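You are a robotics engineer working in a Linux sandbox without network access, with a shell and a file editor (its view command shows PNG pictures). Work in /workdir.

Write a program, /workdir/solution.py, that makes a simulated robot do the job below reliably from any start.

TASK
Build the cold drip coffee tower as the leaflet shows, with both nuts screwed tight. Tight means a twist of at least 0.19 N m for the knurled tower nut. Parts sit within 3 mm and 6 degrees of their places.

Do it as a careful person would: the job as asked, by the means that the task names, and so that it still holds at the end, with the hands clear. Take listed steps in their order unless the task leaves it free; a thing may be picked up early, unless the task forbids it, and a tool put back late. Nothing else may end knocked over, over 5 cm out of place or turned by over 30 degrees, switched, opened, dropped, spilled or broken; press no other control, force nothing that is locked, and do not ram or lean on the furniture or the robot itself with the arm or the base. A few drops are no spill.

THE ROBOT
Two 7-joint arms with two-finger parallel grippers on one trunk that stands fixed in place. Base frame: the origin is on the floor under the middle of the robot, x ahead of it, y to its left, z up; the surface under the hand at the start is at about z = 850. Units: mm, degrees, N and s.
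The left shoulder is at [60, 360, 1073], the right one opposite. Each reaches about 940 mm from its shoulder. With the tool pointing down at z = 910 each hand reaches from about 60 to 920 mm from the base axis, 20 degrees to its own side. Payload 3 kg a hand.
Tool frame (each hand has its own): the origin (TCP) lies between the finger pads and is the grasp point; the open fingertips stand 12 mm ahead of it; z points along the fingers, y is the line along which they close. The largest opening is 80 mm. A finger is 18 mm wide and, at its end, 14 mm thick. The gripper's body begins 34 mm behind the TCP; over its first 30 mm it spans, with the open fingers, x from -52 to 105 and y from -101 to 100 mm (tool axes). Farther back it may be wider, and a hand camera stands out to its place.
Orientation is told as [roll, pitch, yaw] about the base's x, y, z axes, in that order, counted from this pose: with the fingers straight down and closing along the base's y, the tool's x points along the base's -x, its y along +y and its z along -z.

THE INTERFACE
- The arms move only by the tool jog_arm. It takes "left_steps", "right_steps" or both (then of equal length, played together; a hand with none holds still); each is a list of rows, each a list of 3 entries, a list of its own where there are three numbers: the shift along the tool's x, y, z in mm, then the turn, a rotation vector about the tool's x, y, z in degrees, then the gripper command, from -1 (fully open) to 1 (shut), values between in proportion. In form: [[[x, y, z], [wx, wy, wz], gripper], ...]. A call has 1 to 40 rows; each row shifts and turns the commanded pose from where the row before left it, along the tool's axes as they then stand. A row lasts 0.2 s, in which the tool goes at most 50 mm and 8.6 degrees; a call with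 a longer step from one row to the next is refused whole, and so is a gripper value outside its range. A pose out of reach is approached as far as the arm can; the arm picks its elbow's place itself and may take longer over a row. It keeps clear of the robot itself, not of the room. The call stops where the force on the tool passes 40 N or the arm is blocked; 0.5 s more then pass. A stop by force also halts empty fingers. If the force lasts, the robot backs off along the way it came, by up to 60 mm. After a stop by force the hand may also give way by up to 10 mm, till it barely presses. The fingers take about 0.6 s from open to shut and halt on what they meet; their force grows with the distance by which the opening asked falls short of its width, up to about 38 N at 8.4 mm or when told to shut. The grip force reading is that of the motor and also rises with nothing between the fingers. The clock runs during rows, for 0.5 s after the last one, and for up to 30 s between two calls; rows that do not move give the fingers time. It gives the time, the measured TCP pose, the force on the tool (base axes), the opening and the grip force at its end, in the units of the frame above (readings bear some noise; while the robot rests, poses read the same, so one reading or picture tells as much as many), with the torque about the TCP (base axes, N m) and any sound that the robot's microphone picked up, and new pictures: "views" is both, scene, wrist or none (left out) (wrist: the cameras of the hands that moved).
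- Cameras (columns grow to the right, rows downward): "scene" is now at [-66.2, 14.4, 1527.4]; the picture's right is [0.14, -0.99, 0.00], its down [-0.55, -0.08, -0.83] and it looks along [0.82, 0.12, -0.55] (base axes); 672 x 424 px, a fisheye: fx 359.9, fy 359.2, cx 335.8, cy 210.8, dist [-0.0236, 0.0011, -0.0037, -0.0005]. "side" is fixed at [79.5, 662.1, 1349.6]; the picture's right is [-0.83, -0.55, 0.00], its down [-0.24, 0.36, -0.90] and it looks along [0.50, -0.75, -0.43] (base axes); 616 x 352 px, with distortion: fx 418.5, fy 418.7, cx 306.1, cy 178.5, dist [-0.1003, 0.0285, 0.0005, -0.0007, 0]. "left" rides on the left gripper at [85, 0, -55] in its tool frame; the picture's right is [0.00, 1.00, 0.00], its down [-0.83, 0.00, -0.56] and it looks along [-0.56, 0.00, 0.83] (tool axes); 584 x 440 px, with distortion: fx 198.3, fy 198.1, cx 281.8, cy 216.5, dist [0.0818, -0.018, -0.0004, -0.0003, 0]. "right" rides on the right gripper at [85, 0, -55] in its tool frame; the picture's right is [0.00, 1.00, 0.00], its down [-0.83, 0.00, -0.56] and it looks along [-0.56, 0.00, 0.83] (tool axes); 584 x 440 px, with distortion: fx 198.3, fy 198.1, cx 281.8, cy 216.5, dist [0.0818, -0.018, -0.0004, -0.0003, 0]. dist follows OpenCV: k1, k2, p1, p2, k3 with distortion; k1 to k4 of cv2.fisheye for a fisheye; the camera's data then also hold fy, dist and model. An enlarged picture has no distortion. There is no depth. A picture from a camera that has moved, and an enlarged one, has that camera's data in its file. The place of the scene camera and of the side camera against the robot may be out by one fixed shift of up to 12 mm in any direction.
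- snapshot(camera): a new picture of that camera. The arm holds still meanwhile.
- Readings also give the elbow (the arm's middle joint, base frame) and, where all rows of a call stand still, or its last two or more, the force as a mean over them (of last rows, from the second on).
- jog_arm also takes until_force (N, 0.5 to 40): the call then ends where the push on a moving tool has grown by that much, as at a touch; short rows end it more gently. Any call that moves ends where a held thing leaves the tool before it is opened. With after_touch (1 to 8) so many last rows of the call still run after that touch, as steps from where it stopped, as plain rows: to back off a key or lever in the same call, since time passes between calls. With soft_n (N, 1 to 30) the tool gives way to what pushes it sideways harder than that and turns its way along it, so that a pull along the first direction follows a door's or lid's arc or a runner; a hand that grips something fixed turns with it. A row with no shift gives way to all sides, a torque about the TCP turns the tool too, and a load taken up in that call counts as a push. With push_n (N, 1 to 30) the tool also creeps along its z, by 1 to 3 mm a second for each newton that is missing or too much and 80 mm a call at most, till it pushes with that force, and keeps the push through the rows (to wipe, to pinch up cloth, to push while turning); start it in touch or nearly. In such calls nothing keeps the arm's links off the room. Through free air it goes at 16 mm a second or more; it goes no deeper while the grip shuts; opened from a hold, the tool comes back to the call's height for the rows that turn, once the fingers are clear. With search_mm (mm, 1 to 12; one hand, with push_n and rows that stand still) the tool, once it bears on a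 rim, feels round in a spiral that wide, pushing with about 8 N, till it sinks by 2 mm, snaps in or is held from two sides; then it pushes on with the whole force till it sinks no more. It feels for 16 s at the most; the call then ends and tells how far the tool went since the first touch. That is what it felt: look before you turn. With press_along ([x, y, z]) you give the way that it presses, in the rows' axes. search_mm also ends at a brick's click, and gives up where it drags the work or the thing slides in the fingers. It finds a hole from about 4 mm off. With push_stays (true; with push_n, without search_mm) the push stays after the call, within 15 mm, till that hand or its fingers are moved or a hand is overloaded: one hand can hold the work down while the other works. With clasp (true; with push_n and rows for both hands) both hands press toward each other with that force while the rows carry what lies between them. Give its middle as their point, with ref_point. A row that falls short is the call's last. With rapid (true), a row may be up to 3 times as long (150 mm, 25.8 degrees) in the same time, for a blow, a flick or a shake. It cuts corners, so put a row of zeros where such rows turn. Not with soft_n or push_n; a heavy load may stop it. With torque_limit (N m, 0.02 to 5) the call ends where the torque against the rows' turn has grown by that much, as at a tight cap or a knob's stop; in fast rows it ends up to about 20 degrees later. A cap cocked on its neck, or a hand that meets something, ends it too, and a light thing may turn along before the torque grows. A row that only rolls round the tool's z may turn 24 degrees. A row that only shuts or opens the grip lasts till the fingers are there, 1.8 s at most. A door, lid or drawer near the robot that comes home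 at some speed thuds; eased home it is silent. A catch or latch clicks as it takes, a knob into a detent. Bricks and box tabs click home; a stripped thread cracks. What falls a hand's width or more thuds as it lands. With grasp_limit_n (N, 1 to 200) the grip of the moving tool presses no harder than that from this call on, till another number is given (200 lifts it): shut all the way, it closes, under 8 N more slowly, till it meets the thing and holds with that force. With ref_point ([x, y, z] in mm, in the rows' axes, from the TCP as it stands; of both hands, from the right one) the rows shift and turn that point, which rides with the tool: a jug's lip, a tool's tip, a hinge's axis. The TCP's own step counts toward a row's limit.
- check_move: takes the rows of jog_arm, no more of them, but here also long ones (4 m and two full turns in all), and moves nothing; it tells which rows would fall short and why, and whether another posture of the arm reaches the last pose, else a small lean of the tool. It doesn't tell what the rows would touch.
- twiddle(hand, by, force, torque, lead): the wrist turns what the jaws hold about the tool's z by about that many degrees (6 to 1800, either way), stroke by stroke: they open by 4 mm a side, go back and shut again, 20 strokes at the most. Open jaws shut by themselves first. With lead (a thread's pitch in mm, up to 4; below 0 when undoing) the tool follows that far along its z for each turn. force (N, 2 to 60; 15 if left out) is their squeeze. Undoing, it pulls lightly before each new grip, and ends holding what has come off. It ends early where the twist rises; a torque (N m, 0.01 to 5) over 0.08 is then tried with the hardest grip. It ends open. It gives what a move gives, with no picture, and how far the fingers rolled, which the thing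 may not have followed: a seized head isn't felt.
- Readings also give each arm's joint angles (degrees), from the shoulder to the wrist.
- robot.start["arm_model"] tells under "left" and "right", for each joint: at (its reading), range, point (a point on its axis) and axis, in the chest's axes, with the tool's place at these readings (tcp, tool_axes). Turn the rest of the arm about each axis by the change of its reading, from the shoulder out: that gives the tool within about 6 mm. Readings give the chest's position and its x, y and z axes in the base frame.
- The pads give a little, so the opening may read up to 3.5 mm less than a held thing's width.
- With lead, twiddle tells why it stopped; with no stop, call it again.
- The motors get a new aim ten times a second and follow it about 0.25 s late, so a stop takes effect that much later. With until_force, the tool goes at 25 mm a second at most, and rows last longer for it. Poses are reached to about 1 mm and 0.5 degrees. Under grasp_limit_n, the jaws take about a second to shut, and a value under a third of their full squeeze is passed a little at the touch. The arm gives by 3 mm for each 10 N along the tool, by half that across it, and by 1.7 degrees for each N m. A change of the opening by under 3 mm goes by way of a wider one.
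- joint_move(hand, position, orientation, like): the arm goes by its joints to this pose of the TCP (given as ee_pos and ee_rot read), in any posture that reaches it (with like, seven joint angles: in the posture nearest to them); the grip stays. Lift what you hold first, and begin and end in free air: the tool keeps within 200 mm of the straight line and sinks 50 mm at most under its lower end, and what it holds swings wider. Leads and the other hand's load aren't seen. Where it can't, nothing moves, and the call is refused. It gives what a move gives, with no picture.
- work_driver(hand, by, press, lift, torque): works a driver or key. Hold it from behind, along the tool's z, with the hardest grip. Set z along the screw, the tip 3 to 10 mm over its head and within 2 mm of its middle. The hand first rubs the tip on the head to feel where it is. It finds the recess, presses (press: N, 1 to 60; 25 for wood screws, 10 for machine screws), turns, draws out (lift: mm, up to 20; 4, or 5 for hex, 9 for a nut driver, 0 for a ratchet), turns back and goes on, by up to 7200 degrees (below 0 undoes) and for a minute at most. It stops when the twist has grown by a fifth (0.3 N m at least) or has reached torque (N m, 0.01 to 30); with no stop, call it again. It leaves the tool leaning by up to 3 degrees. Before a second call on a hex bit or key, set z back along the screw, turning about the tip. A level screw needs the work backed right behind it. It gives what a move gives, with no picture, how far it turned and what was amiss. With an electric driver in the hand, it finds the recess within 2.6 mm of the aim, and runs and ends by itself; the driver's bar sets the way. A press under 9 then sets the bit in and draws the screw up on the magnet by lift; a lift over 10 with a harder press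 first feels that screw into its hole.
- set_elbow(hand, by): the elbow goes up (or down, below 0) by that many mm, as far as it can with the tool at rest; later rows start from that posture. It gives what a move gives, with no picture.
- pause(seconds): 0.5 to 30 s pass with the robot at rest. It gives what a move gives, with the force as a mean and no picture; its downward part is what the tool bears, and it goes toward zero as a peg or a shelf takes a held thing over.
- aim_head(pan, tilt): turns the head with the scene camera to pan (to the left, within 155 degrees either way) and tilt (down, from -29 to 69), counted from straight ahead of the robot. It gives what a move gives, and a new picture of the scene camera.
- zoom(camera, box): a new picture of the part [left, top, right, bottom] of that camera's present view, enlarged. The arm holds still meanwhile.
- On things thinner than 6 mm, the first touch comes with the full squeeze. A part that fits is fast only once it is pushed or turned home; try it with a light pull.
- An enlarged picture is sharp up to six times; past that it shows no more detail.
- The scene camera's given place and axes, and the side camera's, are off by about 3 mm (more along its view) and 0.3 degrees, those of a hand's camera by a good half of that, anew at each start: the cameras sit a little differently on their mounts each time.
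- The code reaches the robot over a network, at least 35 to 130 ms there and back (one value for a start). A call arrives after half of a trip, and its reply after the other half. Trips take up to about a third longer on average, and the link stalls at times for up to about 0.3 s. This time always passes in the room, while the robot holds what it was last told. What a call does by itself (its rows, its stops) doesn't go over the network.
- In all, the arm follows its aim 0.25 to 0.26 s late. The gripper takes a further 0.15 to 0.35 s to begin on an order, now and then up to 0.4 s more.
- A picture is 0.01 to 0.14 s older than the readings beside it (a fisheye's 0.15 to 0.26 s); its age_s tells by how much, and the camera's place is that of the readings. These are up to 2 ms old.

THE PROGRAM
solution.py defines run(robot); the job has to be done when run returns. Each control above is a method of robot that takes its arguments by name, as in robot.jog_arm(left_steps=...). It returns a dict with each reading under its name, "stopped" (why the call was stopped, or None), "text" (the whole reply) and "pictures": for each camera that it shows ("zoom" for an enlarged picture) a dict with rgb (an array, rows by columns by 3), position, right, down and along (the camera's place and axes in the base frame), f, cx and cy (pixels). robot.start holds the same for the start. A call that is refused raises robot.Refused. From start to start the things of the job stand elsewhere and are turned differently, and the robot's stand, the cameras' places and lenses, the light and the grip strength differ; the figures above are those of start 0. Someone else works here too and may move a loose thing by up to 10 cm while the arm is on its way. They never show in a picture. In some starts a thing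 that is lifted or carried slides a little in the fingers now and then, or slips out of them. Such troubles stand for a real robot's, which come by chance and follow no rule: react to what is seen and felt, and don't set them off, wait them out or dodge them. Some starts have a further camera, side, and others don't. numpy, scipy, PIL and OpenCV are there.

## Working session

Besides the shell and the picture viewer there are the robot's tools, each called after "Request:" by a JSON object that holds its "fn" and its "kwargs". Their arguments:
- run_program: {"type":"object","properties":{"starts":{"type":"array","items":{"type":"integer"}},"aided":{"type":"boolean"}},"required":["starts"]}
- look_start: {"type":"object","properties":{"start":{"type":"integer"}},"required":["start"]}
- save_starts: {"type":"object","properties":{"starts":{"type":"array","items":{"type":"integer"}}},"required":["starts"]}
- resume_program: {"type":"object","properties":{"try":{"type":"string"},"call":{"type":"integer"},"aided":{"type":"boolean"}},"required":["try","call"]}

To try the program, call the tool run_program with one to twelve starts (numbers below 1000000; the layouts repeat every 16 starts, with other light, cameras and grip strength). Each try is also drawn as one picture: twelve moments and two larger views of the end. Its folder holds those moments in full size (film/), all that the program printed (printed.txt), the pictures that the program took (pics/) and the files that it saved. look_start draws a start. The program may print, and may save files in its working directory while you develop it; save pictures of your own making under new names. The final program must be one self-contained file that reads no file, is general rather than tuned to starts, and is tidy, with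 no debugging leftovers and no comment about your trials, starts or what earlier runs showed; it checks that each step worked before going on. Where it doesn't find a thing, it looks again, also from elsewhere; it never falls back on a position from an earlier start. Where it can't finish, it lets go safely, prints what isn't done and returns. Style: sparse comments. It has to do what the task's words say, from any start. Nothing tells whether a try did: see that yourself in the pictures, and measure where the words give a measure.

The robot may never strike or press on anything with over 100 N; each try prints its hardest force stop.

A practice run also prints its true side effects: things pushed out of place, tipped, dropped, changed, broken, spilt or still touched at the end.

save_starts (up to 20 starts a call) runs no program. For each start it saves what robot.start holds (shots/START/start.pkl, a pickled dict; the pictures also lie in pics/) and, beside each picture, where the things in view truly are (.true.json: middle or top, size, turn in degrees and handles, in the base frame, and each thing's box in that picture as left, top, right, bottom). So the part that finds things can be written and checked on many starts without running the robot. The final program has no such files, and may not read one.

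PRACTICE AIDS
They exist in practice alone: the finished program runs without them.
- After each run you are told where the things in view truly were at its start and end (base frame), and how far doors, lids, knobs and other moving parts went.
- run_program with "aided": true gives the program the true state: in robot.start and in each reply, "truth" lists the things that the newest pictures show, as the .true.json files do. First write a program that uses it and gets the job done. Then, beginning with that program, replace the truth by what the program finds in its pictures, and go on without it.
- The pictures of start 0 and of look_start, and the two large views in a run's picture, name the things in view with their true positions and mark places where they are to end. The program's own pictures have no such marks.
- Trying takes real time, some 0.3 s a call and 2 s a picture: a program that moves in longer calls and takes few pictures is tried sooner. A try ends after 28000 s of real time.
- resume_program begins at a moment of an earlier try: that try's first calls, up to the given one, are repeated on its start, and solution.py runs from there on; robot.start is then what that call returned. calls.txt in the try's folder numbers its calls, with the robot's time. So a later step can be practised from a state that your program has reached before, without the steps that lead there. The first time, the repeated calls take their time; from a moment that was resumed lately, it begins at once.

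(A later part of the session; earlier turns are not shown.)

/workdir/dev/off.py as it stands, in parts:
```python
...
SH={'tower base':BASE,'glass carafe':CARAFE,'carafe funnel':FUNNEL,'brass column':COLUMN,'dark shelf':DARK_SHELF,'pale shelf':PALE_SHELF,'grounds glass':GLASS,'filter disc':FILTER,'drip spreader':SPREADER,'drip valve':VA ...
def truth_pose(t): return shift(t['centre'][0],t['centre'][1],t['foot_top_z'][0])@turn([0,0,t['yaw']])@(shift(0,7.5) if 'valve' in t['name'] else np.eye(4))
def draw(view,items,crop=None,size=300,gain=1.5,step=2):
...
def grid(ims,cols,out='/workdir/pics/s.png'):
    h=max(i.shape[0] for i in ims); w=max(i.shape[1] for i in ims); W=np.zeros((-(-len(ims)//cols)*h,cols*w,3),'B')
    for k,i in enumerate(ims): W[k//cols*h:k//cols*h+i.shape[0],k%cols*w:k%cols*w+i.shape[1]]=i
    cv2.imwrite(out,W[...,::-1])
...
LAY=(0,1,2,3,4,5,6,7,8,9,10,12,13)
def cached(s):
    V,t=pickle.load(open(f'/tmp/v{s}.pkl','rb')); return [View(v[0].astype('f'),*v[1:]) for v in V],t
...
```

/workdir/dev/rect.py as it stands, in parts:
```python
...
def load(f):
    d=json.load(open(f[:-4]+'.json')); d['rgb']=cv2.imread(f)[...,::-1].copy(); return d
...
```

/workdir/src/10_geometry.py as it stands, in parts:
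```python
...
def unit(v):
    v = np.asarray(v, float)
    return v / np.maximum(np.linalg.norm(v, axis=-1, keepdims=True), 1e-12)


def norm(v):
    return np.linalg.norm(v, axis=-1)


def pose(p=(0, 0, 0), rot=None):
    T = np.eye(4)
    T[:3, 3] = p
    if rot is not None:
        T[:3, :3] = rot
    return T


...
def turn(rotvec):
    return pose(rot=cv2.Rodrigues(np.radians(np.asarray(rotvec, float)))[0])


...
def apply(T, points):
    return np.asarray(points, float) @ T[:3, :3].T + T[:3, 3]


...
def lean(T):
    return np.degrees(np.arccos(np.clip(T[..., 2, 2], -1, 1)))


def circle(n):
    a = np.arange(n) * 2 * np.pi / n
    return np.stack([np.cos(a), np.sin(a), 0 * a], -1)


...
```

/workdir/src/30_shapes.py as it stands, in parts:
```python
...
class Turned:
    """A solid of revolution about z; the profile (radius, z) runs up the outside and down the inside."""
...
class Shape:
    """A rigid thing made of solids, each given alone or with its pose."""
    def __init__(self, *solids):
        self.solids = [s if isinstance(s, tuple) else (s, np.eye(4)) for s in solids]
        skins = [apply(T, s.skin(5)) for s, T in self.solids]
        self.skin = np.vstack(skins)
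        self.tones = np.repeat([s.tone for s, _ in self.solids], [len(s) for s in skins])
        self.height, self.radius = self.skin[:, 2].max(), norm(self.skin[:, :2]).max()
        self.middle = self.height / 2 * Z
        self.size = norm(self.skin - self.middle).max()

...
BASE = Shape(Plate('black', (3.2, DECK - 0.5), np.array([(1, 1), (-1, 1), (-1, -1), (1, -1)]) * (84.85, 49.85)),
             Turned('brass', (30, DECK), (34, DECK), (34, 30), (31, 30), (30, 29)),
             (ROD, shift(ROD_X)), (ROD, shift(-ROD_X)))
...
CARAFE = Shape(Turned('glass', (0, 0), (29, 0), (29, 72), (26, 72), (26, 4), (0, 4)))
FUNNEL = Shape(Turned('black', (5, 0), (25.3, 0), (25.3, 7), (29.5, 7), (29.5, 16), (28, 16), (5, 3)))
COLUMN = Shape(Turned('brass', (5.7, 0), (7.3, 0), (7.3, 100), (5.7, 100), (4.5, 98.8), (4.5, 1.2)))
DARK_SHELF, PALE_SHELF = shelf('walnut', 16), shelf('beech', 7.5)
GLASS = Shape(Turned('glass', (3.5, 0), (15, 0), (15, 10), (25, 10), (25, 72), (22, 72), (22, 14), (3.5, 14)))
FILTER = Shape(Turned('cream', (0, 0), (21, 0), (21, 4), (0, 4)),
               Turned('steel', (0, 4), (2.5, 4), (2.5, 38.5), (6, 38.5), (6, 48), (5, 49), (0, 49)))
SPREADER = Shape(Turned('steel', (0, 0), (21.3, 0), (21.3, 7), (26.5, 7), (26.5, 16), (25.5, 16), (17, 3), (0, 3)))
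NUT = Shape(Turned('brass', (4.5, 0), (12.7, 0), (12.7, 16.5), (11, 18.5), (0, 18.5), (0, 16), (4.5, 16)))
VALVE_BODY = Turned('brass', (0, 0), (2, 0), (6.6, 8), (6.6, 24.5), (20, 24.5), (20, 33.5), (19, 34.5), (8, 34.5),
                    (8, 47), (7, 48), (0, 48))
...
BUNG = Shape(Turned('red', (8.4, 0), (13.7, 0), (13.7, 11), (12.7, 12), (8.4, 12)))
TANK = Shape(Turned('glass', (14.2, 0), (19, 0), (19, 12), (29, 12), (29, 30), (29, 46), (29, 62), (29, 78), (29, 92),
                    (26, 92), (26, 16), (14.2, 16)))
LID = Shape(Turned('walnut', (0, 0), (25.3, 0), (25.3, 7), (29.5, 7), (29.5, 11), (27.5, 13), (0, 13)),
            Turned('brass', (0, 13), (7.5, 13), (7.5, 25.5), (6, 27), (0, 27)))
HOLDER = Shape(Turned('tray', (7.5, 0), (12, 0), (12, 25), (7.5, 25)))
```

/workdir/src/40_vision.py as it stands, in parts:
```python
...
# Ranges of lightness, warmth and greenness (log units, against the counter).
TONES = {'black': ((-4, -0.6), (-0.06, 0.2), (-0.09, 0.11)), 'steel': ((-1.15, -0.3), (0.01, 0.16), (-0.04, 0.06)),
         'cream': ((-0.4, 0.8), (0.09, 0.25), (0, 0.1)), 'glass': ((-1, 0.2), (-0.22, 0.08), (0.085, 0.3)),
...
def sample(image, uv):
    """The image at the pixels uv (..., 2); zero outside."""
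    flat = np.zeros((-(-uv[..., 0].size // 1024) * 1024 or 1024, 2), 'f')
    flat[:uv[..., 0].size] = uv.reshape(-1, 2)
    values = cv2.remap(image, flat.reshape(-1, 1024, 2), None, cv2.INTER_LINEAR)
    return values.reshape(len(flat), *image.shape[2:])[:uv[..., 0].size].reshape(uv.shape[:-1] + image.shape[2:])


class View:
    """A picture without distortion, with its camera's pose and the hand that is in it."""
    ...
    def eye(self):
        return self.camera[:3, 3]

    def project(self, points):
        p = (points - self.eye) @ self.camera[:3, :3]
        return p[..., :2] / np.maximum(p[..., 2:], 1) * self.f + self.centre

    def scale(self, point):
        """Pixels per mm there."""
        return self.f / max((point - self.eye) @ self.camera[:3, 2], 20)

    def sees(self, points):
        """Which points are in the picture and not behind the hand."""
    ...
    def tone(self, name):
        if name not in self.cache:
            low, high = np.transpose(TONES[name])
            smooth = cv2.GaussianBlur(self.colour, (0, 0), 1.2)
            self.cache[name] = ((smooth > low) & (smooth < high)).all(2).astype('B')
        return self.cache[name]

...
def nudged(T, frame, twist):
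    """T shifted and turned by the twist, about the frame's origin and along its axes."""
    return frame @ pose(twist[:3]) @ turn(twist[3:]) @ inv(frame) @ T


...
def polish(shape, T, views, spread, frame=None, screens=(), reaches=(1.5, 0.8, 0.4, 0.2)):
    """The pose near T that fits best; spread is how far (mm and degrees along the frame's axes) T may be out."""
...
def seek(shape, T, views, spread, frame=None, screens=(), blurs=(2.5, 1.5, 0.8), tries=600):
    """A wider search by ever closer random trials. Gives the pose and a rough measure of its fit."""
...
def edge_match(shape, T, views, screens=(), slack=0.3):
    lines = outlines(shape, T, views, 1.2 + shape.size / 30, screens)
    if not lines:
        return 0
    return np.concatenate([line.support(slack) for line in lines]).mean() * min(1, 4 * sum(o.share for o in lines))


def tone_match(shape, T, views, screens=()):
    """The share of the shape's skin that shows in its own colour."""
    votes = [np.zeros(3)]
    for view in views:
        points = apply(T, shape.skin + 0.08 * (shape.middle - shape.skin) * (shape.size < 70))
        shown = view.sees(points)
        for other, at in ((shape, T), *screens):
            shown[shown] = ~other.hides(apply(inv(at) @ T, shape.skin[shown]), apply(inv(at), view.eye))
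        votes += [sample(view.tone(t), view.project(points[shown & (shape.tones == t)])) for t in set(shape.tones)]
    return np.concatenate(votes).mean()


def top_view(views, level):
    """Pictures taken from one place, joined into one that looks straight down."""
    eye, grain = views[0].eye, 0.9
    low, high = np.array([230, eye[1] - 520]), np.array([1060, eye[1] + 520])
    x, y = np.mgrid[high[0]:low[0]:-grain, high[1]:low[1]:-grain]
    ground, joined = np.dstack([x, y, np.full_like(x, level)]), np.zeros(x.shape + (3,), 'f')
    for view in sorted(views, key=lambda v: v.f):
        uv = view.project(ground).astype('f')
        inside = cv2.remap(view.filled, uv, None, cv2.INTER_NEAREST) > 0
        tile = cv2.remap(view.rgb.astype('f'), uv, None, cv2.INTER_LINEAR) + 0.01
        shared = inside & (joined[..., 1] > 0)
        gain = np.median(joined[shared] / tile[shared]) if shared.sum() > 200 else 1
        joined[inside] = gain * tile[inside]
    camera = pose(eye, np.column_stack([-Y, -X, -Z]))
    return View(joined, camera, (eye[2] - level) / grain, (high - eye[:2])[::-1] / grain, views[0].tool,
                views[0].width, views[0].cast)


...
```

View /workdir/pics/s.png

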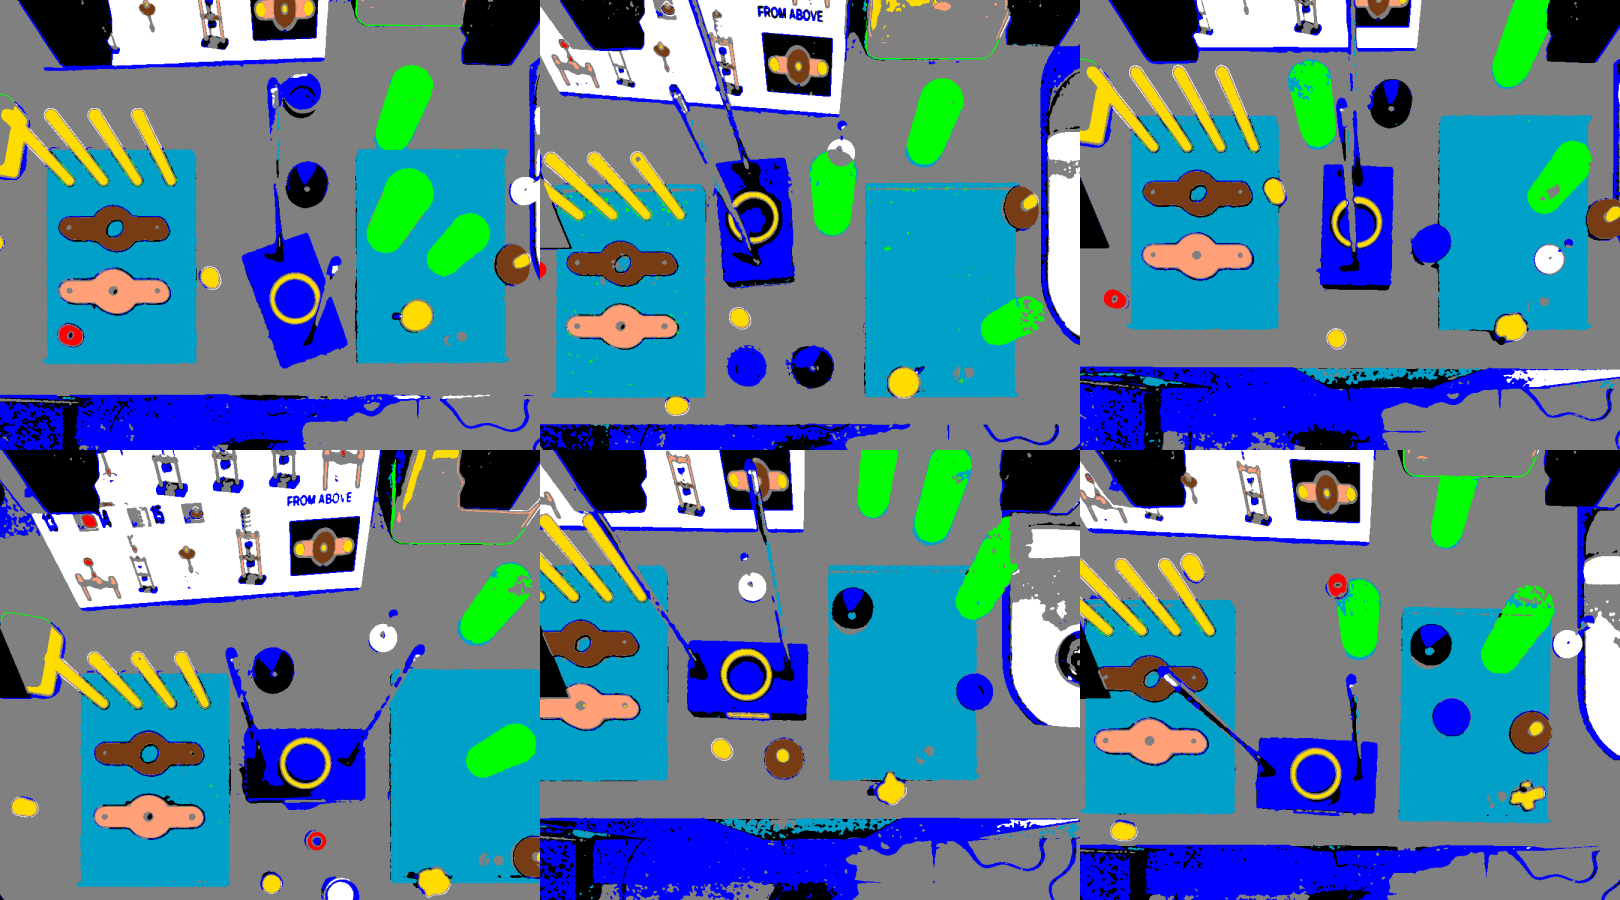

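```bash
cd /workdir; python3 - <<'E'
s=open('src/40_vision.py').read()
a=s.index('def tone_match'); b=s.index('def top_view')
s=s[:a]+'''def tone_match(shape, T, views):
    """How well the shape's silhouette is filled with its own colours, and its surroundings are free of them."""
    middle, skin, grain = apply(T, shape.middle), apply(T, shape.skin), (shape.size + 9) / 24
    canvas = (np.dstack(np.mgrid[:49, :49]) - 24) * grain
    brush = cv2.getStructuringElement(cv2.MORPH_ELLIPSE, (2 * int(1 + 4 / grain) + 1,) * 2)
    inside, around = [np.zeros(20)], [np.zeros(20)]
    for view in views:
        along = unit(middle - view.eye)
        across = np.linalg.svd(along[None])[2][1:]
        rays = skin - view.eye
        dots = rays @ across.T * norm(middle - view.eye) / np.maximum(rays @ along, 1)[:, None] / grain + 24.5
        mask = np.zeros((49, 49), 'B')
        mask[tuple(np.clip(dots, 0, 48).astype(int).T)] = 1
        wide = cv2.dilate(mask, brush)
        mask, points = cv2.erode(wide, brush), middle + canvas @ across
        shown, own = view.sees(points), np.max([sample(view.tone(t), view.project(points)) for t in shape.tones], 0)
        inside.append(own[shown & (mask > 0)])
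        around.append(own[shown & (wide > cv2.dilate(mask, np.ones((3, 3))))])
    return np.concatenate(inside).mean() * (1 - np.concatenate(around).mean())


'''+s[b:]
s=s.replace("'steel': ((-1.15, -0.3), (0.01, 0.16), (-0.04, 0.06))","'steel': ((-1.25, 0.5), (0.035, 0.17), (-0.04, 0.06))")
open('src/40_vision.py','w').write(s)
s=open('src/30_shapes.py').read()
s=s.replace('''        skins = [apply(T, s.skin(5)) for s, T in self.solids]
        self.skin = np.vstack(skins)
        self.tones = np.repeat([s.tone for s, _ in self.solids], [len(s) for s in skins])
''','''        self.skin = np.vstack([apply(T, s.skin(5)) for s, T in self.solids])
        self.tones = list(dict.fromkeys(s.tone for s, _ in self.solids))
''')
open('src/30_shapes.py','w').write(s)
E
cat > src/45_find.py <<'E'
# ---------------------------------------------------------------- finding the parts

def ground_grid(low, high, level, grain=3):
    x, y = np.mgrid[low[0]:high[0]:grain, low[1]:high[1]:grain]
    return np.dstack([x, y, np.full(x.shape, level)]).astype(float)


def blobs(views, tone, radius, ground, count):
    """Points of the ground grid where the views agree on a patch of that colour and size."""
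    votes, seen = 0, 0
    for view in views:
        shown = view.sees(ground)
        votes, seen = votes + shown * sample(view.tone(tone), view.project(ground)), seen + shown
    share, sigma = (votes / np.maximum(seen, min(2, len(views)))) ** 2, 0.7 * radius / norm(ground[1, 0] - ground[0, 0])
    peak = cv2.GaussianBlur(share, (0, 0), sigma) - cv2.GaussianBlur(share, (0, 0), 1.8 * sigma)
    tops = (peak == cv2.dilate(peak, np.ones((7, 7)))) & (peak > 0.04)
    return ground[tops][np.argsort(-peak[tops])[:count]]


def resting(shape, rot, point):
    """The pose with that rotation whose middle is over the point and whose lowest spot is level with it."""
    return pose(point - np.r_[apply(rot, shape.middle)[:2], apply(rot, shape.skin)[:, 2].min()]) @ rot


def merit(shape, T, views, screens=()):
    return edge_match(shape, T, views, screens) * np.sqrt(tone_match(shape, T, views))


def settle(shape, guesses, views, spread, screens=(), keep=3):
    """The best fit that any of the guesses leads to, and its merit."""
    if len(guesses) > keep:
        guesses = sorted(guesses, key=lambda T: -tone_match(shape, T, views))[:keep]
    fits = [polish(shape, seek(shape, T, views, spread, None, screens)[0], views, spread, None, screens, (0.8, 0.4, 0.2))
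            for T in guesses]
    return max(((merit(shape, T, views, screens), T) for T in fits), key=lambda fit: fit[0])


E
cat > dev/t7.py <<'E'
exec(open('/workdir/dev/off.py').read())
VB=Shape(VALVE_BODY)
K={'tower base':(BASE,60,20,[turn(a*Z) for a in range(0,180,10)],(8,8,1,.2,.2,6)),
'dark shelf':(DARK_SHELF,30,25,[turn(a*Z) for a in range(0,180,10)],(5,5,8,3,3,6)),
'pale shelf':(PALE_SHELF,30,25,[turn(a*Z) for a in range(0,180,10)],(5,5,8,3,3,6))}
U=[np.eye(4)]; S=(4,4,4,10,10,.01)
for n,sh,r,h in(('brass column',COLUMN,8,70),('glass carafe',CARAFE,28,45),('grounds glass',GLASS,28,45),('water tank',TANK,28,45),('carafe funnel',FUNNEL,29,14),('drip spreader',SPREADER,26,12),('filter disc',FILTER,21,8),('tank bung',BUNG,14,10),('tank lid',LID,29,14),('nut',NUT,13,14)):
    K[n]=(sh,r,h,U,S if h<40 else (4,4,4,5,5,.01))
K['drip valve']=(VB,18,26,U+[turn(a*Z)@turn(t*X) for t in(45,131) for a in range(0,360,45)],(4,4,4,14,14,14))
for s in map(int,sys.argv[1].split(',')):
    V,tr=cached(s); print('==',s)
    for n,(sh,r,h,rots,sp) in K.items():
        if len(sys.argv)>2 and not any(k in n for k in sys.argv[2:]): continue
        t0=time.time(); o=[]
        for p in blobs(V,sh.tones[0],r,ground_grid((270,-620),(1000,620),850+h),{'nut':10,'drip valve':4,'brass column':5}.get(n,3)):
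            p[2]=850+{'tower base':0,'dark shelf':14,'pale shelf':14}.get(n,4)
            m,T=settle(sh,[resting(sh,R,p) for R in rots],V,np.array(sp))
            c=apply(T,sh.middle); t=min(tr,key=lambda t:norm(c-t['centre']))
            o.append(f"{m:.2f}"+(f"*({norm(c-t['centre']):.1f},{lean(T):.0f}/{t['tilt']})" if t['name']==n and norm(c-t['centre'])<20 else f"[{t['name'].split()[-1][:4] if norm(c-t['centre'])<40 else ''}]"))
        print(n.split()[-1][:6],*o,f'{time.time()-t0:.0f}s')
E
python3 dev/t7.py 0,8
```

```text
== 0
base 0.08[] 0.57*(1.1,0/0) 0.08[] 4s
shelf 0.09[lid] 0.26*(11.0,3/0) 0.19*(9.9,1/0) 2s
shelf 0.63*(0.9,1/0) 0.03[] 1s
column 0.59*(0.7,0/0) 0.57*(0.8,0/0) 0.55*(0.8,0/0) 0.55*(0.9,0/0) 0.15[valv] 1s
carafe 0.18[glas] 0.36*(0.9,2/0) 0.24[tank] 1s
glass 0.34*(0.9,0/0) 0.18[cara] 0.16[tank] 0s
tank 0.14[glas] 0.18[cara] 0.25*(1.1,0/0) 1s
funnel 0.51*(2.7,12/0) 0.16[] 0.35[spre] 0s
spread 0.40*(3.3,15/0) 0.12[] 0.09[] 0s
disc 0.09[] 0.11[] 0.46*(1.2,1/0) 1s
bung 0.68*(1.1,3/0) 1s
lid 0.48*(3.0,13/17) 0.10[] 0.10[] 1s
nut 0.60[] 0.57[] 0.12[valv] 0.14[] 0.09[] 0.09[] 0.11[lid] 0.11[] 0.14[] 0.12[] 1s
valve 0.62*(7.6,2/0) 0.13[] 0.07[] 0.09[lid] 2s
== 8
base 0.10[] 0.56*(1.3,0/0) 0.56*(1.3,0/0) 3s
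shelf 0.13[shel] 0.17*(12.1,1/0) 0.13[lid] 2s
shelf 0.63*(0.7,1/0) 1s
column 0.57*(0.2,0/0) 0.58*(0.9,0/0) 0.58*(0.8,0/0) 0.57*(1.1,0/0) 0.10[] 0s
carafe 0.26[tank] 0.42*(1.1,1/0) 0.18[glas] 1s
glass 0.15[tank] 0.19[cara] 0.31*(1.1,0/0) 0s
tank 0.21*(1.2,0/0) 0.23[cara] 0.12[glas] 1s
funnel 0.47*(3.4,12/0) 0.12[] 0.10[] 1s
spread 0.44*(4.8,13/0) 0.15[] 0.11[] 1s
disc 0.53*(1.1,0/0) 0.10[] 0.12[] 1s
bung 0.65*(0.4,5/0) 0.06[] 1s
lid 0.12[] 0.57*(0.6,0/0) 0.13[] 1s
nut 0.12[valv] 0.50[] 0.59[] 0.15[] 0.10[] 0.11[] 0.13[lid] 0.11[] 0.09[] 0.09[] 1s
valve 0.24*(13.1,22/131) 0.14[] 0.09[] 0.13[] 2s
```

```bash
cd /workdir; cat >> dev/off.py <<'E'
def sightings(name,minscale=1.4,maxtilt=0):
    cal=pickle.load(open('/workdir/data/cal.pkl','rb')); G=[]
    for s in LAY:
        d=pickle.load(open(f'/workdir/data/c{s}.pkl','rb'))
        for t in [t for t in d['truth'] if t['name']==name and t['tilt']<=maxtilt][:1]:
            T=truth_pose(t); V=[]
            for l in d['log']:
                p=l['pic']; C=l['tool']@CAMERA_MOUNT; C=nudged(C,C,cal[s,l['hand']]); v=View(None,C,p['f'],(p['cx'],p['cy']),l['tool'],80,(0,0))
                uv=v.project(apply(T,SH[name].skin))
                if (uv>0).all() and (uv<(584,443)).all() and v.scale(T[:3,3])>minscale: v.rgb=cv2.imdecode(p['rgb'],1); V.append(v)
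            if V: G.append(dict(V=V,T=T))
    return G
E
cat > dev/t8.py <<'E'
exec(open('/workdir/dev/off.py').read())
ims=[]
for n in ('carafe funnel','drip spreader','water tank','glass carafe'):
    G=sightings(n,1.2); A=[(v,g['T']) for g in G for v in g['V']]
    A.sort(key=lambda a:unit(a[0].eye-a[1][:3,3])[2]-.15*a[0].scale(a[1][:3,3]))
    print(n,len(A)); sh=SH[n]
    ims+=[draw(v,[(sh,T)] if i%2 else [],(apply(T,sh.middle),sh.size*1.15),size=330,step=5) for v,T in A[:2] for i in(0,1)]
grid(ims,4)
E
python3 dev/t8.py
```

```text
carafe funnel 74
drip spreader 39
water tank 44
glass carafe 65
```

View /workdir/pics/s.png

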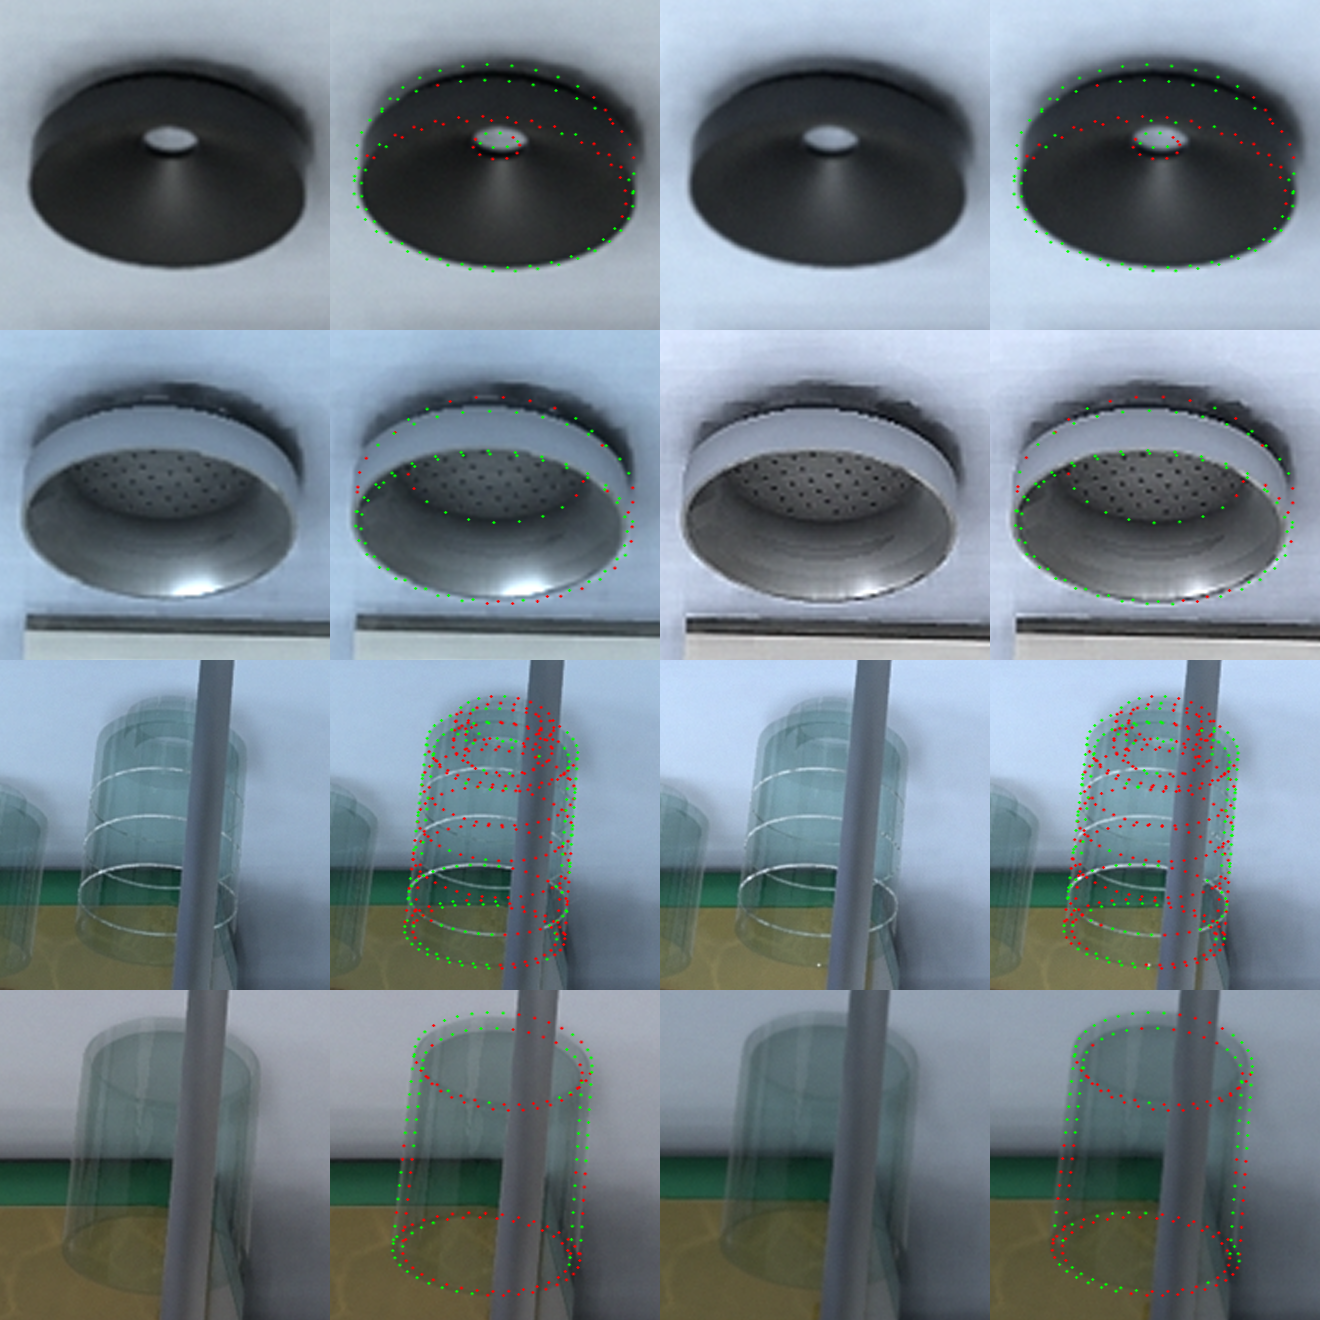

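```bash
cd /workdir; cat > dev/t8.py <<'E'
exec(open('/workdir/dev/off.py').read())
def hough(sh,A,size=400):
    rs=np.arange(1,sh.radius+3,.25); zs=np.arange(-3,sh.height+3,.25); acc=0; ring=circle(40); cnt=0
    for v,T in A:
        P=apply(T,rs[None,:,None,None]*ring+zs[:,None,None,None]*Z); uv=v.project(P)
        n=unit(v.project(P[:,-1:]+.1*(ring[:,[1,0,2]]*(-1,1,0))@T[:3,:3].T)-uv[:,-1:])[...,::-1]*(1,-1)
        D=np.stack([n[...,0]**2-n[...,1]**2,2*n[...,0]*n[...,1]],-1); F=sample(v.edges,uv); st=norm(F)+1e-6
        acc=acc+(st*np.maximum((F*D).sum(-1)/st,0)**12).mean(-1)
    im=(acc/acc.max()*255).astype('B'); k=min(size*1.3/im.shape[0],size/im.shape[1]); im=cv2.cvtColor(cv2.resize(im,None,fx=k,fy=k,interpolation=cv2.INTER_CUBIC),cv2.COLOR_GRAY2RGB)
    f=lambda r,z:(int(((r-1)*4+.5)*k),int(((z+3)*4+.5)*k))
    for s,_ in sh.solids:
        for r,z in s.profile: cv2.circle(im,f(r,z),3,(255,0,0),1)
    from scipy.ndimage import maximum_filter
    pk=np.argwhere((acc==maximum_filter(acc,9))&(acc>.35*acc.max())); pk=sorted(pk,key=lambda p:-acc[tuple(p)])[:12]
    print(' '.join(f'({rs[j]},{zs[i]}):{acc[i,j]/len(A):.2f}' for i,j in pk))
    return im[::-1]
if __name__=='__main__':
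  ims=[]
  for n in ('carafe funnel','drip spreader','tank bung','tank lid','water tank','glass carafe','grounds glass','filter disc'):
    G=sightings(n,1.2); sh=SH[n]
    for g in G: g['T']=polish(sh,g['T'],g['V'],np.array([.4,.4,.01,.01,.01,.01]),reaches=(.8,.5,.3))
    A=[(v,g['T']) for g in G for v in g['V']][:70]; print(n,len(A),end=' '); ims.append(hough(sh,A))
  grid(ims,4)
E
python3 dev/t8.py
```

```text
carafe funnel 70 (29.25,15.5):0.41 (5.25,1.0):0.34 (29.25,0.25):0.18 (31.5,3.0):0.17 (29.0,5.5):0.17
drip spreader 39 (25.75,15.5):0.40 (19.5,0.75):0.23 (19.5,6.0):0.22 (26.0,6.25):0.20 (25.75,-1.0):0.18 (28.0,10.5):0.17 (23.0,1.5):0.17
tank bung 50 (8.5,11.0):0.57 (13.75,10.75):0.56 (14.0,0.75):0.33
tank lid 39 (29.5,10.5):0.48 (8.0,24.5):0.36 (6.0,26.75):0.21 (30.75,2.25):0.21 (8.0,13.0):0.21
water tank 44 (28.75,12.0):0.22 (29.0,91.5):0.22 (26.0,15.5):0.15 (29.0,79.0):0.14 (29.0,76.75):0.14 (19.0,-0.5):0.14 (29.0,56.75):0.13 (29.0,36.75):0.12 (29.0,39.25):0.12 (14.5,15.25):0.11 (25.75,90.5):0.10 (15.25,-1.0):0.10
glass carafe 65 (28.25,72.0):0.24 (29.0,0.75):0.23 (25.75,3.5):0.20 (29.0,6.75):0.13
grounds glass 31 (24.75,72.0):0.23 (24.75,10.0):0.22 (22.0,13.5):0.16 (14.0,-0.75):0.13 (14.25,8.25):0.11 (25.0,2.25):0.09 (25.0,15.75):0.08 (4.0,-0.5):0.08
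filter disc 61 (20.75,3.5):0.38 (6.25,47.25):0.25 (5.0,49.0):0.23 (23.5,0.75):0.19
```

View /workdir/pics/s.png

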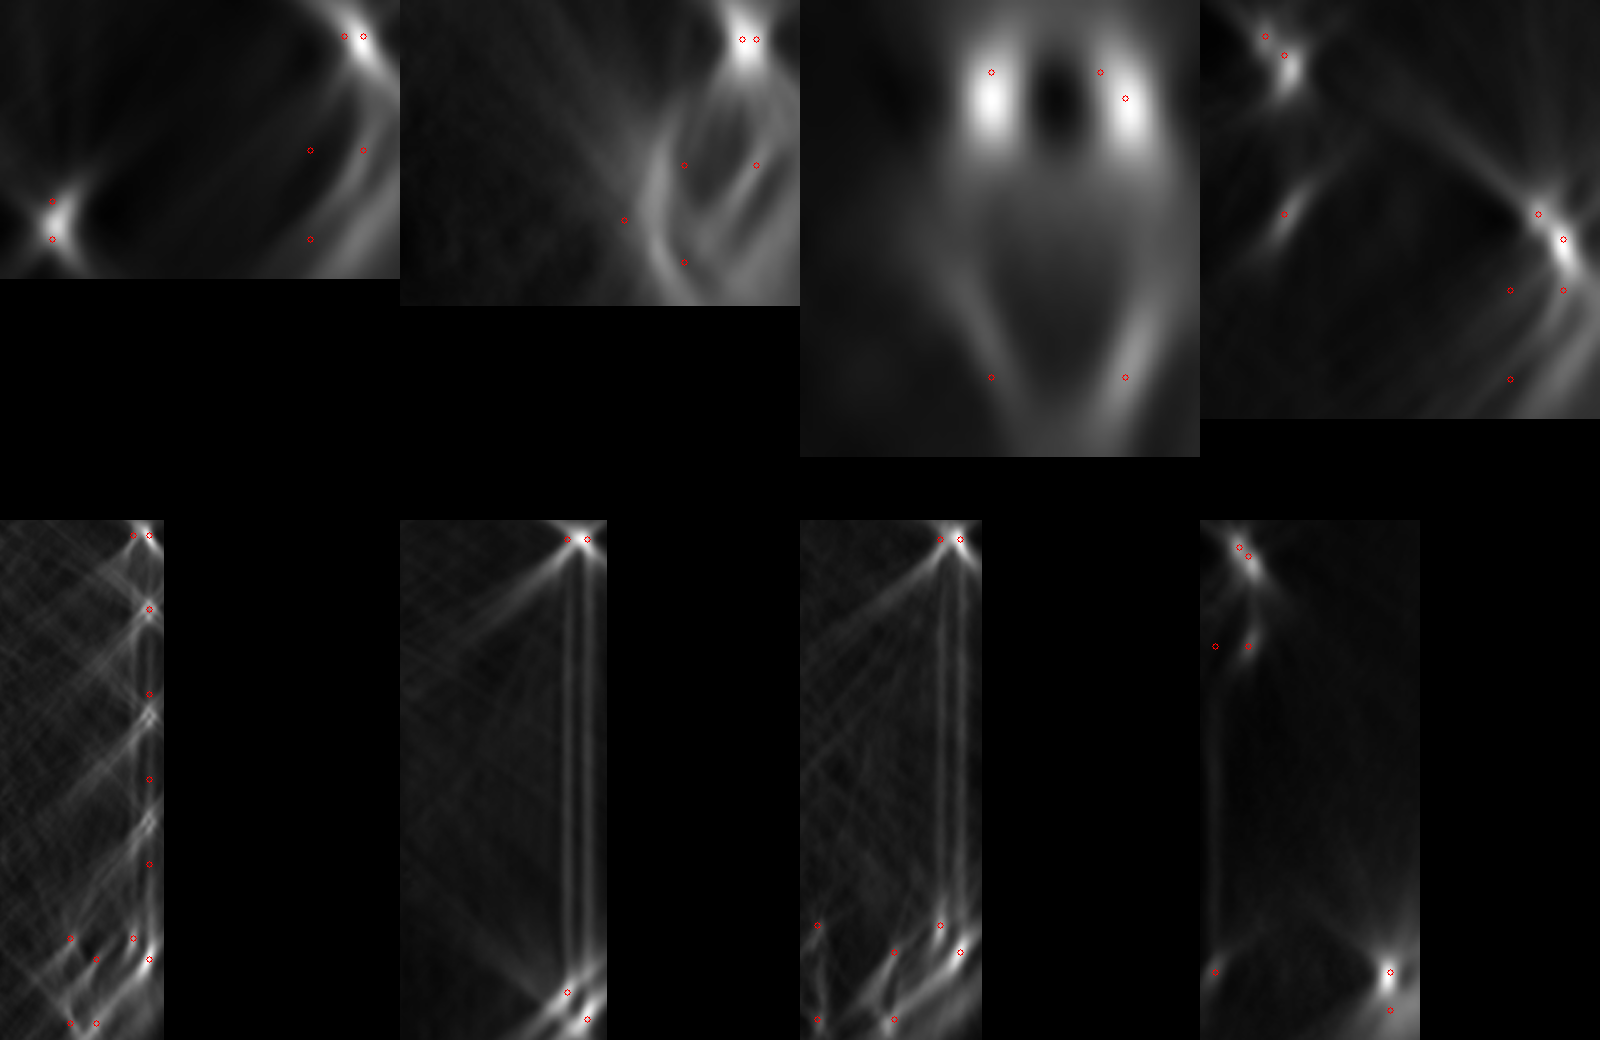

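```bash
cd /workdir; python3 - <<'E'
import re
s=open('src/30_shapes.py').read()
def rep(name,text):
    global s
    m=re.search(r'^'+name+r' = .*?\n(?=\S|\n)',s,re.S|re.M); s=s[:m.start()]+text+'\n'+s[m.end():]
rep('FUNNEL',"FUNNEL = Shape(Turned('black', (5.3, 0), (25, 0), (25, 6), (29.4, 6), (29.4, 16), (5.3, 2)))")
rep('SPREADER',"SPREADER = Shape(Turned('steel', (0, 0), (21, 0), (21, 6), (26.3, 6), (26.3, 16), (25.3, 16), (19.5, 6), (19.5, 1.2),\n                        (0, 1.2)))")
rep('BUNG',"BUNG = Shape(Turned('red', (8.5, 0.3), (13.8, 0.3), (13.8, 11.5), (8.5, 11.5)))")
rep('TANK',"TANK = Shape(Turned('glass', (14.5, 0), (19, 0), (19, 12), (29, 12), (29, 38), (29, 58), (29, 78), (29, 92), (26, 92),\n                    (26, 16), (14.5, 16)))")
s=s.replace("(7.5, 13), (7.5, 25.5), (6, 27)","(7.7, 13), (7.7, 25.3), (6, 27)")
open('src/30_shapes.py','w').write(s)
s=open('src/45_find.py').read()
a=s.index('def blobs'); b=s.index('def merit')
s=s[:a]+'''def tone_map(views, tones, ground):
    """The share of the views that show one of these colours at each point."""
    votes, seen = 0, 0
    for view in views:
        shown, uv = view.sees(ground), view.project(ground)
        votes, seen = votes + shown * np.max([sample(view.tone(t), uv) for t in tones], 0), seen + shown
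    return (votes / np.maximum(seen, min(2, len(views)))).astype('f')


def resting(shape, rot, point):
    """The pose with that rotation whose middle is over the point and whose lowest spot is level with it."""
    return pose(point - np.r_[apply(rot, shape.middle)[:2], apply(rot, shape.skin)[:, 2].min()]) @ rot


def sightings(shape, rots, share, ground, count):
    """Places where the colour map looks like the shape's footprint: for each, poses from likely to unlikely."""
    grain = norm(ground[1, 0] - ground[0, 0])
    half, maps = int((shape.size + 18) / grain), []
    for rot in rots:
        mask = np.zeros((2 * half + 1,) * 2, 'f')
        mask[tuple(np.rint(apply(rot, shape.skin - shape.middle)[:, :2] / grain).astype(int).T + half)] = 1
        mask = cv2.morphologyEx(mask, cv2.MORPH_CLOSE, np.ones((3, 3)))
        around = cv2.dilate(mask, np.ones((11, 11))) - cv2.dilate(mask, np.ones((3, 3)))
        maps.append(cv2.filter2D(share ** 2, -1, mask / mask.sum() - around / around.sum()))
    maps = np.array(maps)
    best = maps.max(0)
    tops = (best == cv2.dilate(best, np.ones((11, 11)))) & (best > 0.12)
    for top in np.argwhere(tops)[np.argsort(-best[tops])[:count]]:
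        window = tuple(slice(max(i - 4, 0), i + 5) for i in top)
        scores, points = maps[(..., *window)].reshape(len(rots), -1), ground[window].reshape(-1, 3)
        yield [resting(shape, rots[i], points[scores[i].argmax()]) for i in np.argsort(-scores.max(1))]


'''+s[b:]
a=s.index('def settle')
s=s[:a]+'''def settle(shape, guesses, views, spread, screens=()):
    """The best fit that any of the guesses leads to: its merit and pose."""
    rough = sorted((seek(shape, T, views, spread, None, screens) for T in guesses), key=lambda fit: -fit[1])
    fine = [polish(shape, T, views, spread, None, screens, (0.8, 0.4, 0.2)) for T, _ in rough[:3]]
    return max(((merit(shape, T, views, screens), T) for T in fine), key=lambda fit: fit[0])


'''
open('src/45_find.py','w').write(s)
s=open('dev/t7.py').read()
a=s.index("        for p in blobs"); b=s.index("            c=apply")
s=s[:a]+'''        g=ground_grid((270,-620),(1000,620),850+{'tower base':3,'dark shelf':14,'pale shelf':14}.get(n,4))
        share=tone_map(V,sh.tones[:2],ground_grid((270,-620),(1000,620),850+h))
        for gs in sightings(sh,rots,share,g,{'nut':10,'drip valve':3,'brass column':5}.get(n,3)):
            m,T=settle(sh,gs[:17 if 'valve' in n else 2],V,np.array(sp))
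'''+s[b:]
s=s.replace("print(n.split()[-1][:6],*o,f'{time.time()-t0:.0f}s')","print(n.split()[-1][:6],*sorted(o)[::-1][:3 if sh.tones[0]=='glass' or n=='nut' else 2] if 'col' not in n else sorted(o)[:2],end=' | ')").replace("print('==',s)","print('\\n==',s)")
open('dev/t7.py','w').write(s)
E
time (python3 dev/t7.py 0,1,2,3,4,5,6 > /tmp/a & python3 dev/t7.py 7,8,9,10,12,13 > /tmp/b; wait); cat /tmp/a /tmp/b | sed 's/0\./\./g; s/\[\]//g'
```

```text
== 0

== 7Traceback (most recent call last):
  File "/workdir/dev/t7.py", line 17, in <module>
    for gs in sightings(sh,rots,share,g,{'nut':10,'drip valve':3,'brass column':5}.get(n,3)):
              ~~~~~~~~~^^^^^^^^^^^^^^^^^^^^^^^^^^^^^^^^^^^^^^^^^^^^^^^^^^^^^^^^^^^^^^^^^^^^^
TypeError: sightings() takes from 1 to 3 positional arguments but 5 were given
Traceback (most recent call last):
  File "/workdir/dev/t7.py", line 17, in <module>
    for gs in sightings(sh,rots,share,g,{'nut':10,'drip valve':3,'brass column':5}.get(n,3)):
              ~~~~~~~~~^^^^^^^^^^^^^^^^^^^^^^^^^^^^^^^^^^^^^^^^^^^^^^^^^^^^^^^^^^^^^^^^^^^^^
TypeError: sightings() takes from 1 to 3 positional arguments but 5 were given

real	0m1.975s
user	0m3.402s
sys	0m0.469s
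```

```bash
cd /workdir; sed -i 's/sightings(/seen_in(/' dev/off.py dev/t8.py; export OMP_NUM_THREADS=1 OPENBLAS_NUM_THREADS=1
time (python3 dev/t7.py 0,1,2,3,4,5,6 > /tmp/a & python3 dev/t7.py 7,8,9,10,12,13 > /tmp/b; wait); cat /tmp/a /tmp/b | sed 's/\b0\./\./g; s/\[\]//g'
```

```text
== 0
base .57*(1.1,0/0) .07 | shelf .52*(1.1,1/0) .09[lid] | shelf .63*(.9,1/0) | column .15[valv] .55*(.8,0/0) | carafe .36*(1.0,1/0) .24[tank] .18[glas] | glass .34*(.9,0/0) .18[cara] .15[tank] | tank .28*(.7,0/0) .19[cara] .14[glas] | funnel .57*(2.9,10/0) .34[spre] | spread .53*(.5,1/0) .10 | disc .46*(1.2,1/0) .12[spre] | bung .70*(1.3,1/0) | lid .48*(3.0,13/17) .10 | nut .60 .57 .17[valv] | valve .62*(7.6,2/0) .16 | 
== 1
base .52*(1.3,0/0) .07 | shelf .44*(1.6,1/0) .08[lid] | shelf .54*(.7,1/0) | column .16 .49*(1.0,0/0) | carafe .41*(.7,0/0) .31[tank] .15[glas] | glass .28*(.6,0/0) .17[cara] .16[tank] | tank .28*(1.1,0/0) .21[cara] .12[glas] | funnel .60*(.6,1/0) .14 | spread .53*(.5,1/0) .09 | disc .38*(1.1,0/0) .18[spre] | bung .54*(2.4,9/0) | lid .45*(1.3,16/19) .15[shel] | nut .61 .58 .19[valv] | valve .61*(7.7,3/0) .16 | 
== 2
base .55*(1.3,0/0) .07 | shelf .53*(1.6,1/0) .08 | shelf .63*(1.2,1/0) | column .06 .55*(1.2,0/0) | carafe .32*(.9,10/11) .14[glas] | glass .29*(1.5,0/0) .16[cara] | tank .17[cara] .12[glas] | funnel .52*(4.3,10/0) .09 | spread .46*(.7,23/24) .10 | disc .51*(1.0,0/0) .15[spre] | bung .61*(1.5,25/26) | lid .45*(1.2,0/0) .23[shel] | nut .60 .59 .17[valv] | valve .50*(7.1,25/26) .12[colu] | 
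== 3
base .58*(1.5,0/0) .07 | shelf .52*(1.3,1/0) .12[lid] | shelf .60*(1.2,0/0) | column .06[valv] .57*(.6,0/0) | carafe .40*(1.0,1/0) .37[tank] .16[glas] | glass .31*(1.5,0/0) .22[tank] .17[cara] | tank .31*(2.5,0/0) .20[cara] .13[glas] | funnel .53*(4.2,9/0) .08 | spread .50*(1.8,15/16) .10 | disc .59*(1.0,0/0) .17[spre] | bung .64*(.8,2/0) | lid .53*(1.7,1/1) .19[shel] | nut .61 .56 .20[valv] | valve .45*(8.7,27/29) .15 | 
== 4
base .48*(1.2,0/0) .07 | shelf .49*(2.5,1/0) .10[lid] | shelf .58*(1.8,1/0) | column .18 .44*(1.2,0/0) | carafe .34*(.7,0/0) .30[tank] .16[glas] | glass .29*(1.6,1/0) .18[tank] .17[cara] | tank .29*(1.5,0/0) .19[cara] .13[glas] | funnel .44*(2.4,3/0) .33[spre] | spread .45*(1.9,0/0) .12 | disc .46*(.5,2/0) .12[spre] | bung .65*(3.1,2/0) | lid .49*(1.8,1/1) .13[shel] | nut .60 .48 .15[valv] | valve .55*(7.4,2/0) .16 | 
== 5
base .58*(1.4,0/0) .09 | shelf .49*(1.3,0/0) .12[lid] | shelf .61*(1.6,2/0) .06 | column .12 .47*(1.8,0/0) | carafe .42*(.8,1/0) .20[tank] .17[glas] | glass .34*(.4,0/0) .19[cara] .17[tank] | tank .22[cara] .22*(1.0,0/0) .13[glas] | funnel .61*(.4,2/0) .09 | spread .59*(1.5,1/0) .10 | disc .49*(.6,0/0) .21[spre] | bung .69*(1.7,1/0) | lid .55*(1.3,1/0) .10 | nut .62 .59 .20[valv] | valve .41*(6.7,52/51) .17 | 
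== 6
base .50*(.5,0/0) .07 | shelf .49*(.8,1/0) .12[lid] | shelf .60*(.7,1/0) | column .03 .54*(1.5,0/0) | carafe .34*(2.5,2/0) .33[tank] .14[glas] | glass .27*(1.4,2/0) .19[cara] .16[tank] | tank .30*(1.4,1/0) .16[cara] .12[glas] | funnel .46*(4.5,12/0) .10 | spread .44*(.9,12/12) .10 | disc .44*(2.3,0/0) .17 | bung .59*(1.2,2/0) | lid .48*(1.3,0/0) .14[shel] | nut .57 .55 .17[valv] | valve .46*(7.8,25/25) .17 | 
== 7
base .52*(1.5,0/0) .08 | shelf .48*(1.1,1/0) .08 | shelf .60*(1.1,1/0) | column .11[valv] .52*(1.6,0/0) | carafe .34*(1.6,1/0) .26[tank] .19[glas] | glass .36*(.8,0/0) .18[cara] .14[tank] | tank .25*(1.4,0/0) .17[cara] .14[glas] | funnel .54*(1.6,1/0) .11 | spread .56*(2.5,2/0) .09 | disc .54*(.5,0/0) .19[spre] | bung .60*(2.6,1/0) | lid .47*(1.5,2/0) .19[shel] | nut .60 .48 .19[valv] | valve .59*(7.8,1/0) .15 | 
== 8
base .56*(1.2,0/0) .10 | shelf .51*(.9,1/0) .07 | shelf .63*(.7,1/0) | column .10 .57*(.2,0/0) | carafe .43*(.9,1/0) .26[tank] .18[glas] | glass .31*(1.1,0/0) .19[cara] .15[tank] | tank .24[cara] .24*(1.3,0/0) .12[glas] | funnel .56*(1.0,0/0) .10 | spread .50*(1.3,2/0) .10 | disc .53*(1.1,0/0) .17[spre] | bung .65*(.2,2/0) | lid .56*(.6,0/0) .16[shel] | nut .59 .50 .14 | valve .40*(7.0,130/131) .15 | 
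== 9
base .54*(.5,0/0) .07 | shelf .49*(.9,1/0) .11[lid] | shelf .63*(.5,1/0) | column .07 .57*(1.1,0/0) | carafe .37*(.9,1/0) .31[tank] .15[glas] | glass .20*(4.8,7/0) .19[tank] .18[cara] | tank .30*(.7,0/0) .19[cara] .10[glas] | funnel .53*(2.3,9/0) .10 | spread .54*(1.0,2/0) .10 | disc .53*(.9,0/0) .19[spre] | bung .64*(1.6,1/0) | lid .49*(.6,0/0) .10[valv] | nut .59 .33 .21[valv] | valve .47*(8.1,38/38) .13 | 
== 10
base .54*(1.3,0/0) .09 | shelf .51*(1.3,1/0) .19 | shelf .61*(1.1,1/0) | column .06 .54*(1.0,0/0) | carafe .40*(1.0,0/0) .23[tank] .14[glas] | glass .27*(1.4,1/0) .19[cara] .15[tank] | tank .24*(1.3,0/0) .20[cara] .11[glas] | funnel .50*(2.1,4/0) .10 | spread .60*(.5,1/0) .09 | disc .58*(.3,1/0) .20[spre] | bung .63*(1.3,2/0) | lid .50*(.5,1/0) .19[shel] | nut .57 .45 .15[valv] | valve .44*(7.4,54/53) .17 | 
== 12
base .56*(.9,0/0) .07 | shelf .47*(1.3,1/0) .12[lid] | shelf .60*(1.1,0/0) | column .07[valv] .51*(.7,0/0) | carafe .39*(.5,1/0) .23[tank] .19[glas] | glass .31*(.9,1/0) .18[cara] .14[tank] | tank .25*(1.1,1/0) .20[cara] .13[glas] | funnel .52*(2.6,6/0) .11 | spread .41*(2.3,1/0) .10 | disc .43*(1.2,0/0) .14[spre] | bung .57*(1.4,2/0) | lid .52*(1.0,1/0) .13[shel] | nut .54 .48 .16[valv] | valve .31*(8.9,54/53) .15 | 
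== 13
base .51*(1.5,0/0) .10 | shelf .47*(1.8,1/0) .09[lid] | shelf .60*(1.8,0/0) .06 | column .17 .48*(.4,0/0) | carafe .31*(1.7,1/0) .28[tank] .17[glas] | glass .32*(1.8,1/0) .12[tank] .11[cara] | tank .28*(1.8,4/5) .19[cara] .12[glas] | funnel .51*(2.1,8/0) .10 | spread .45*(1.1,0/0) .12 | disc .48*(.6,1/0) .15[spre] | bung .55*(1.8,2/0) | lid .49*(1.3,18/19) .14[shel] | nut .57 .46 .14[lid] | valve .55*(7.9,1/0) .16 | 
real	1m31.445s
user	2m45.268s
sys	0m1.640s
```

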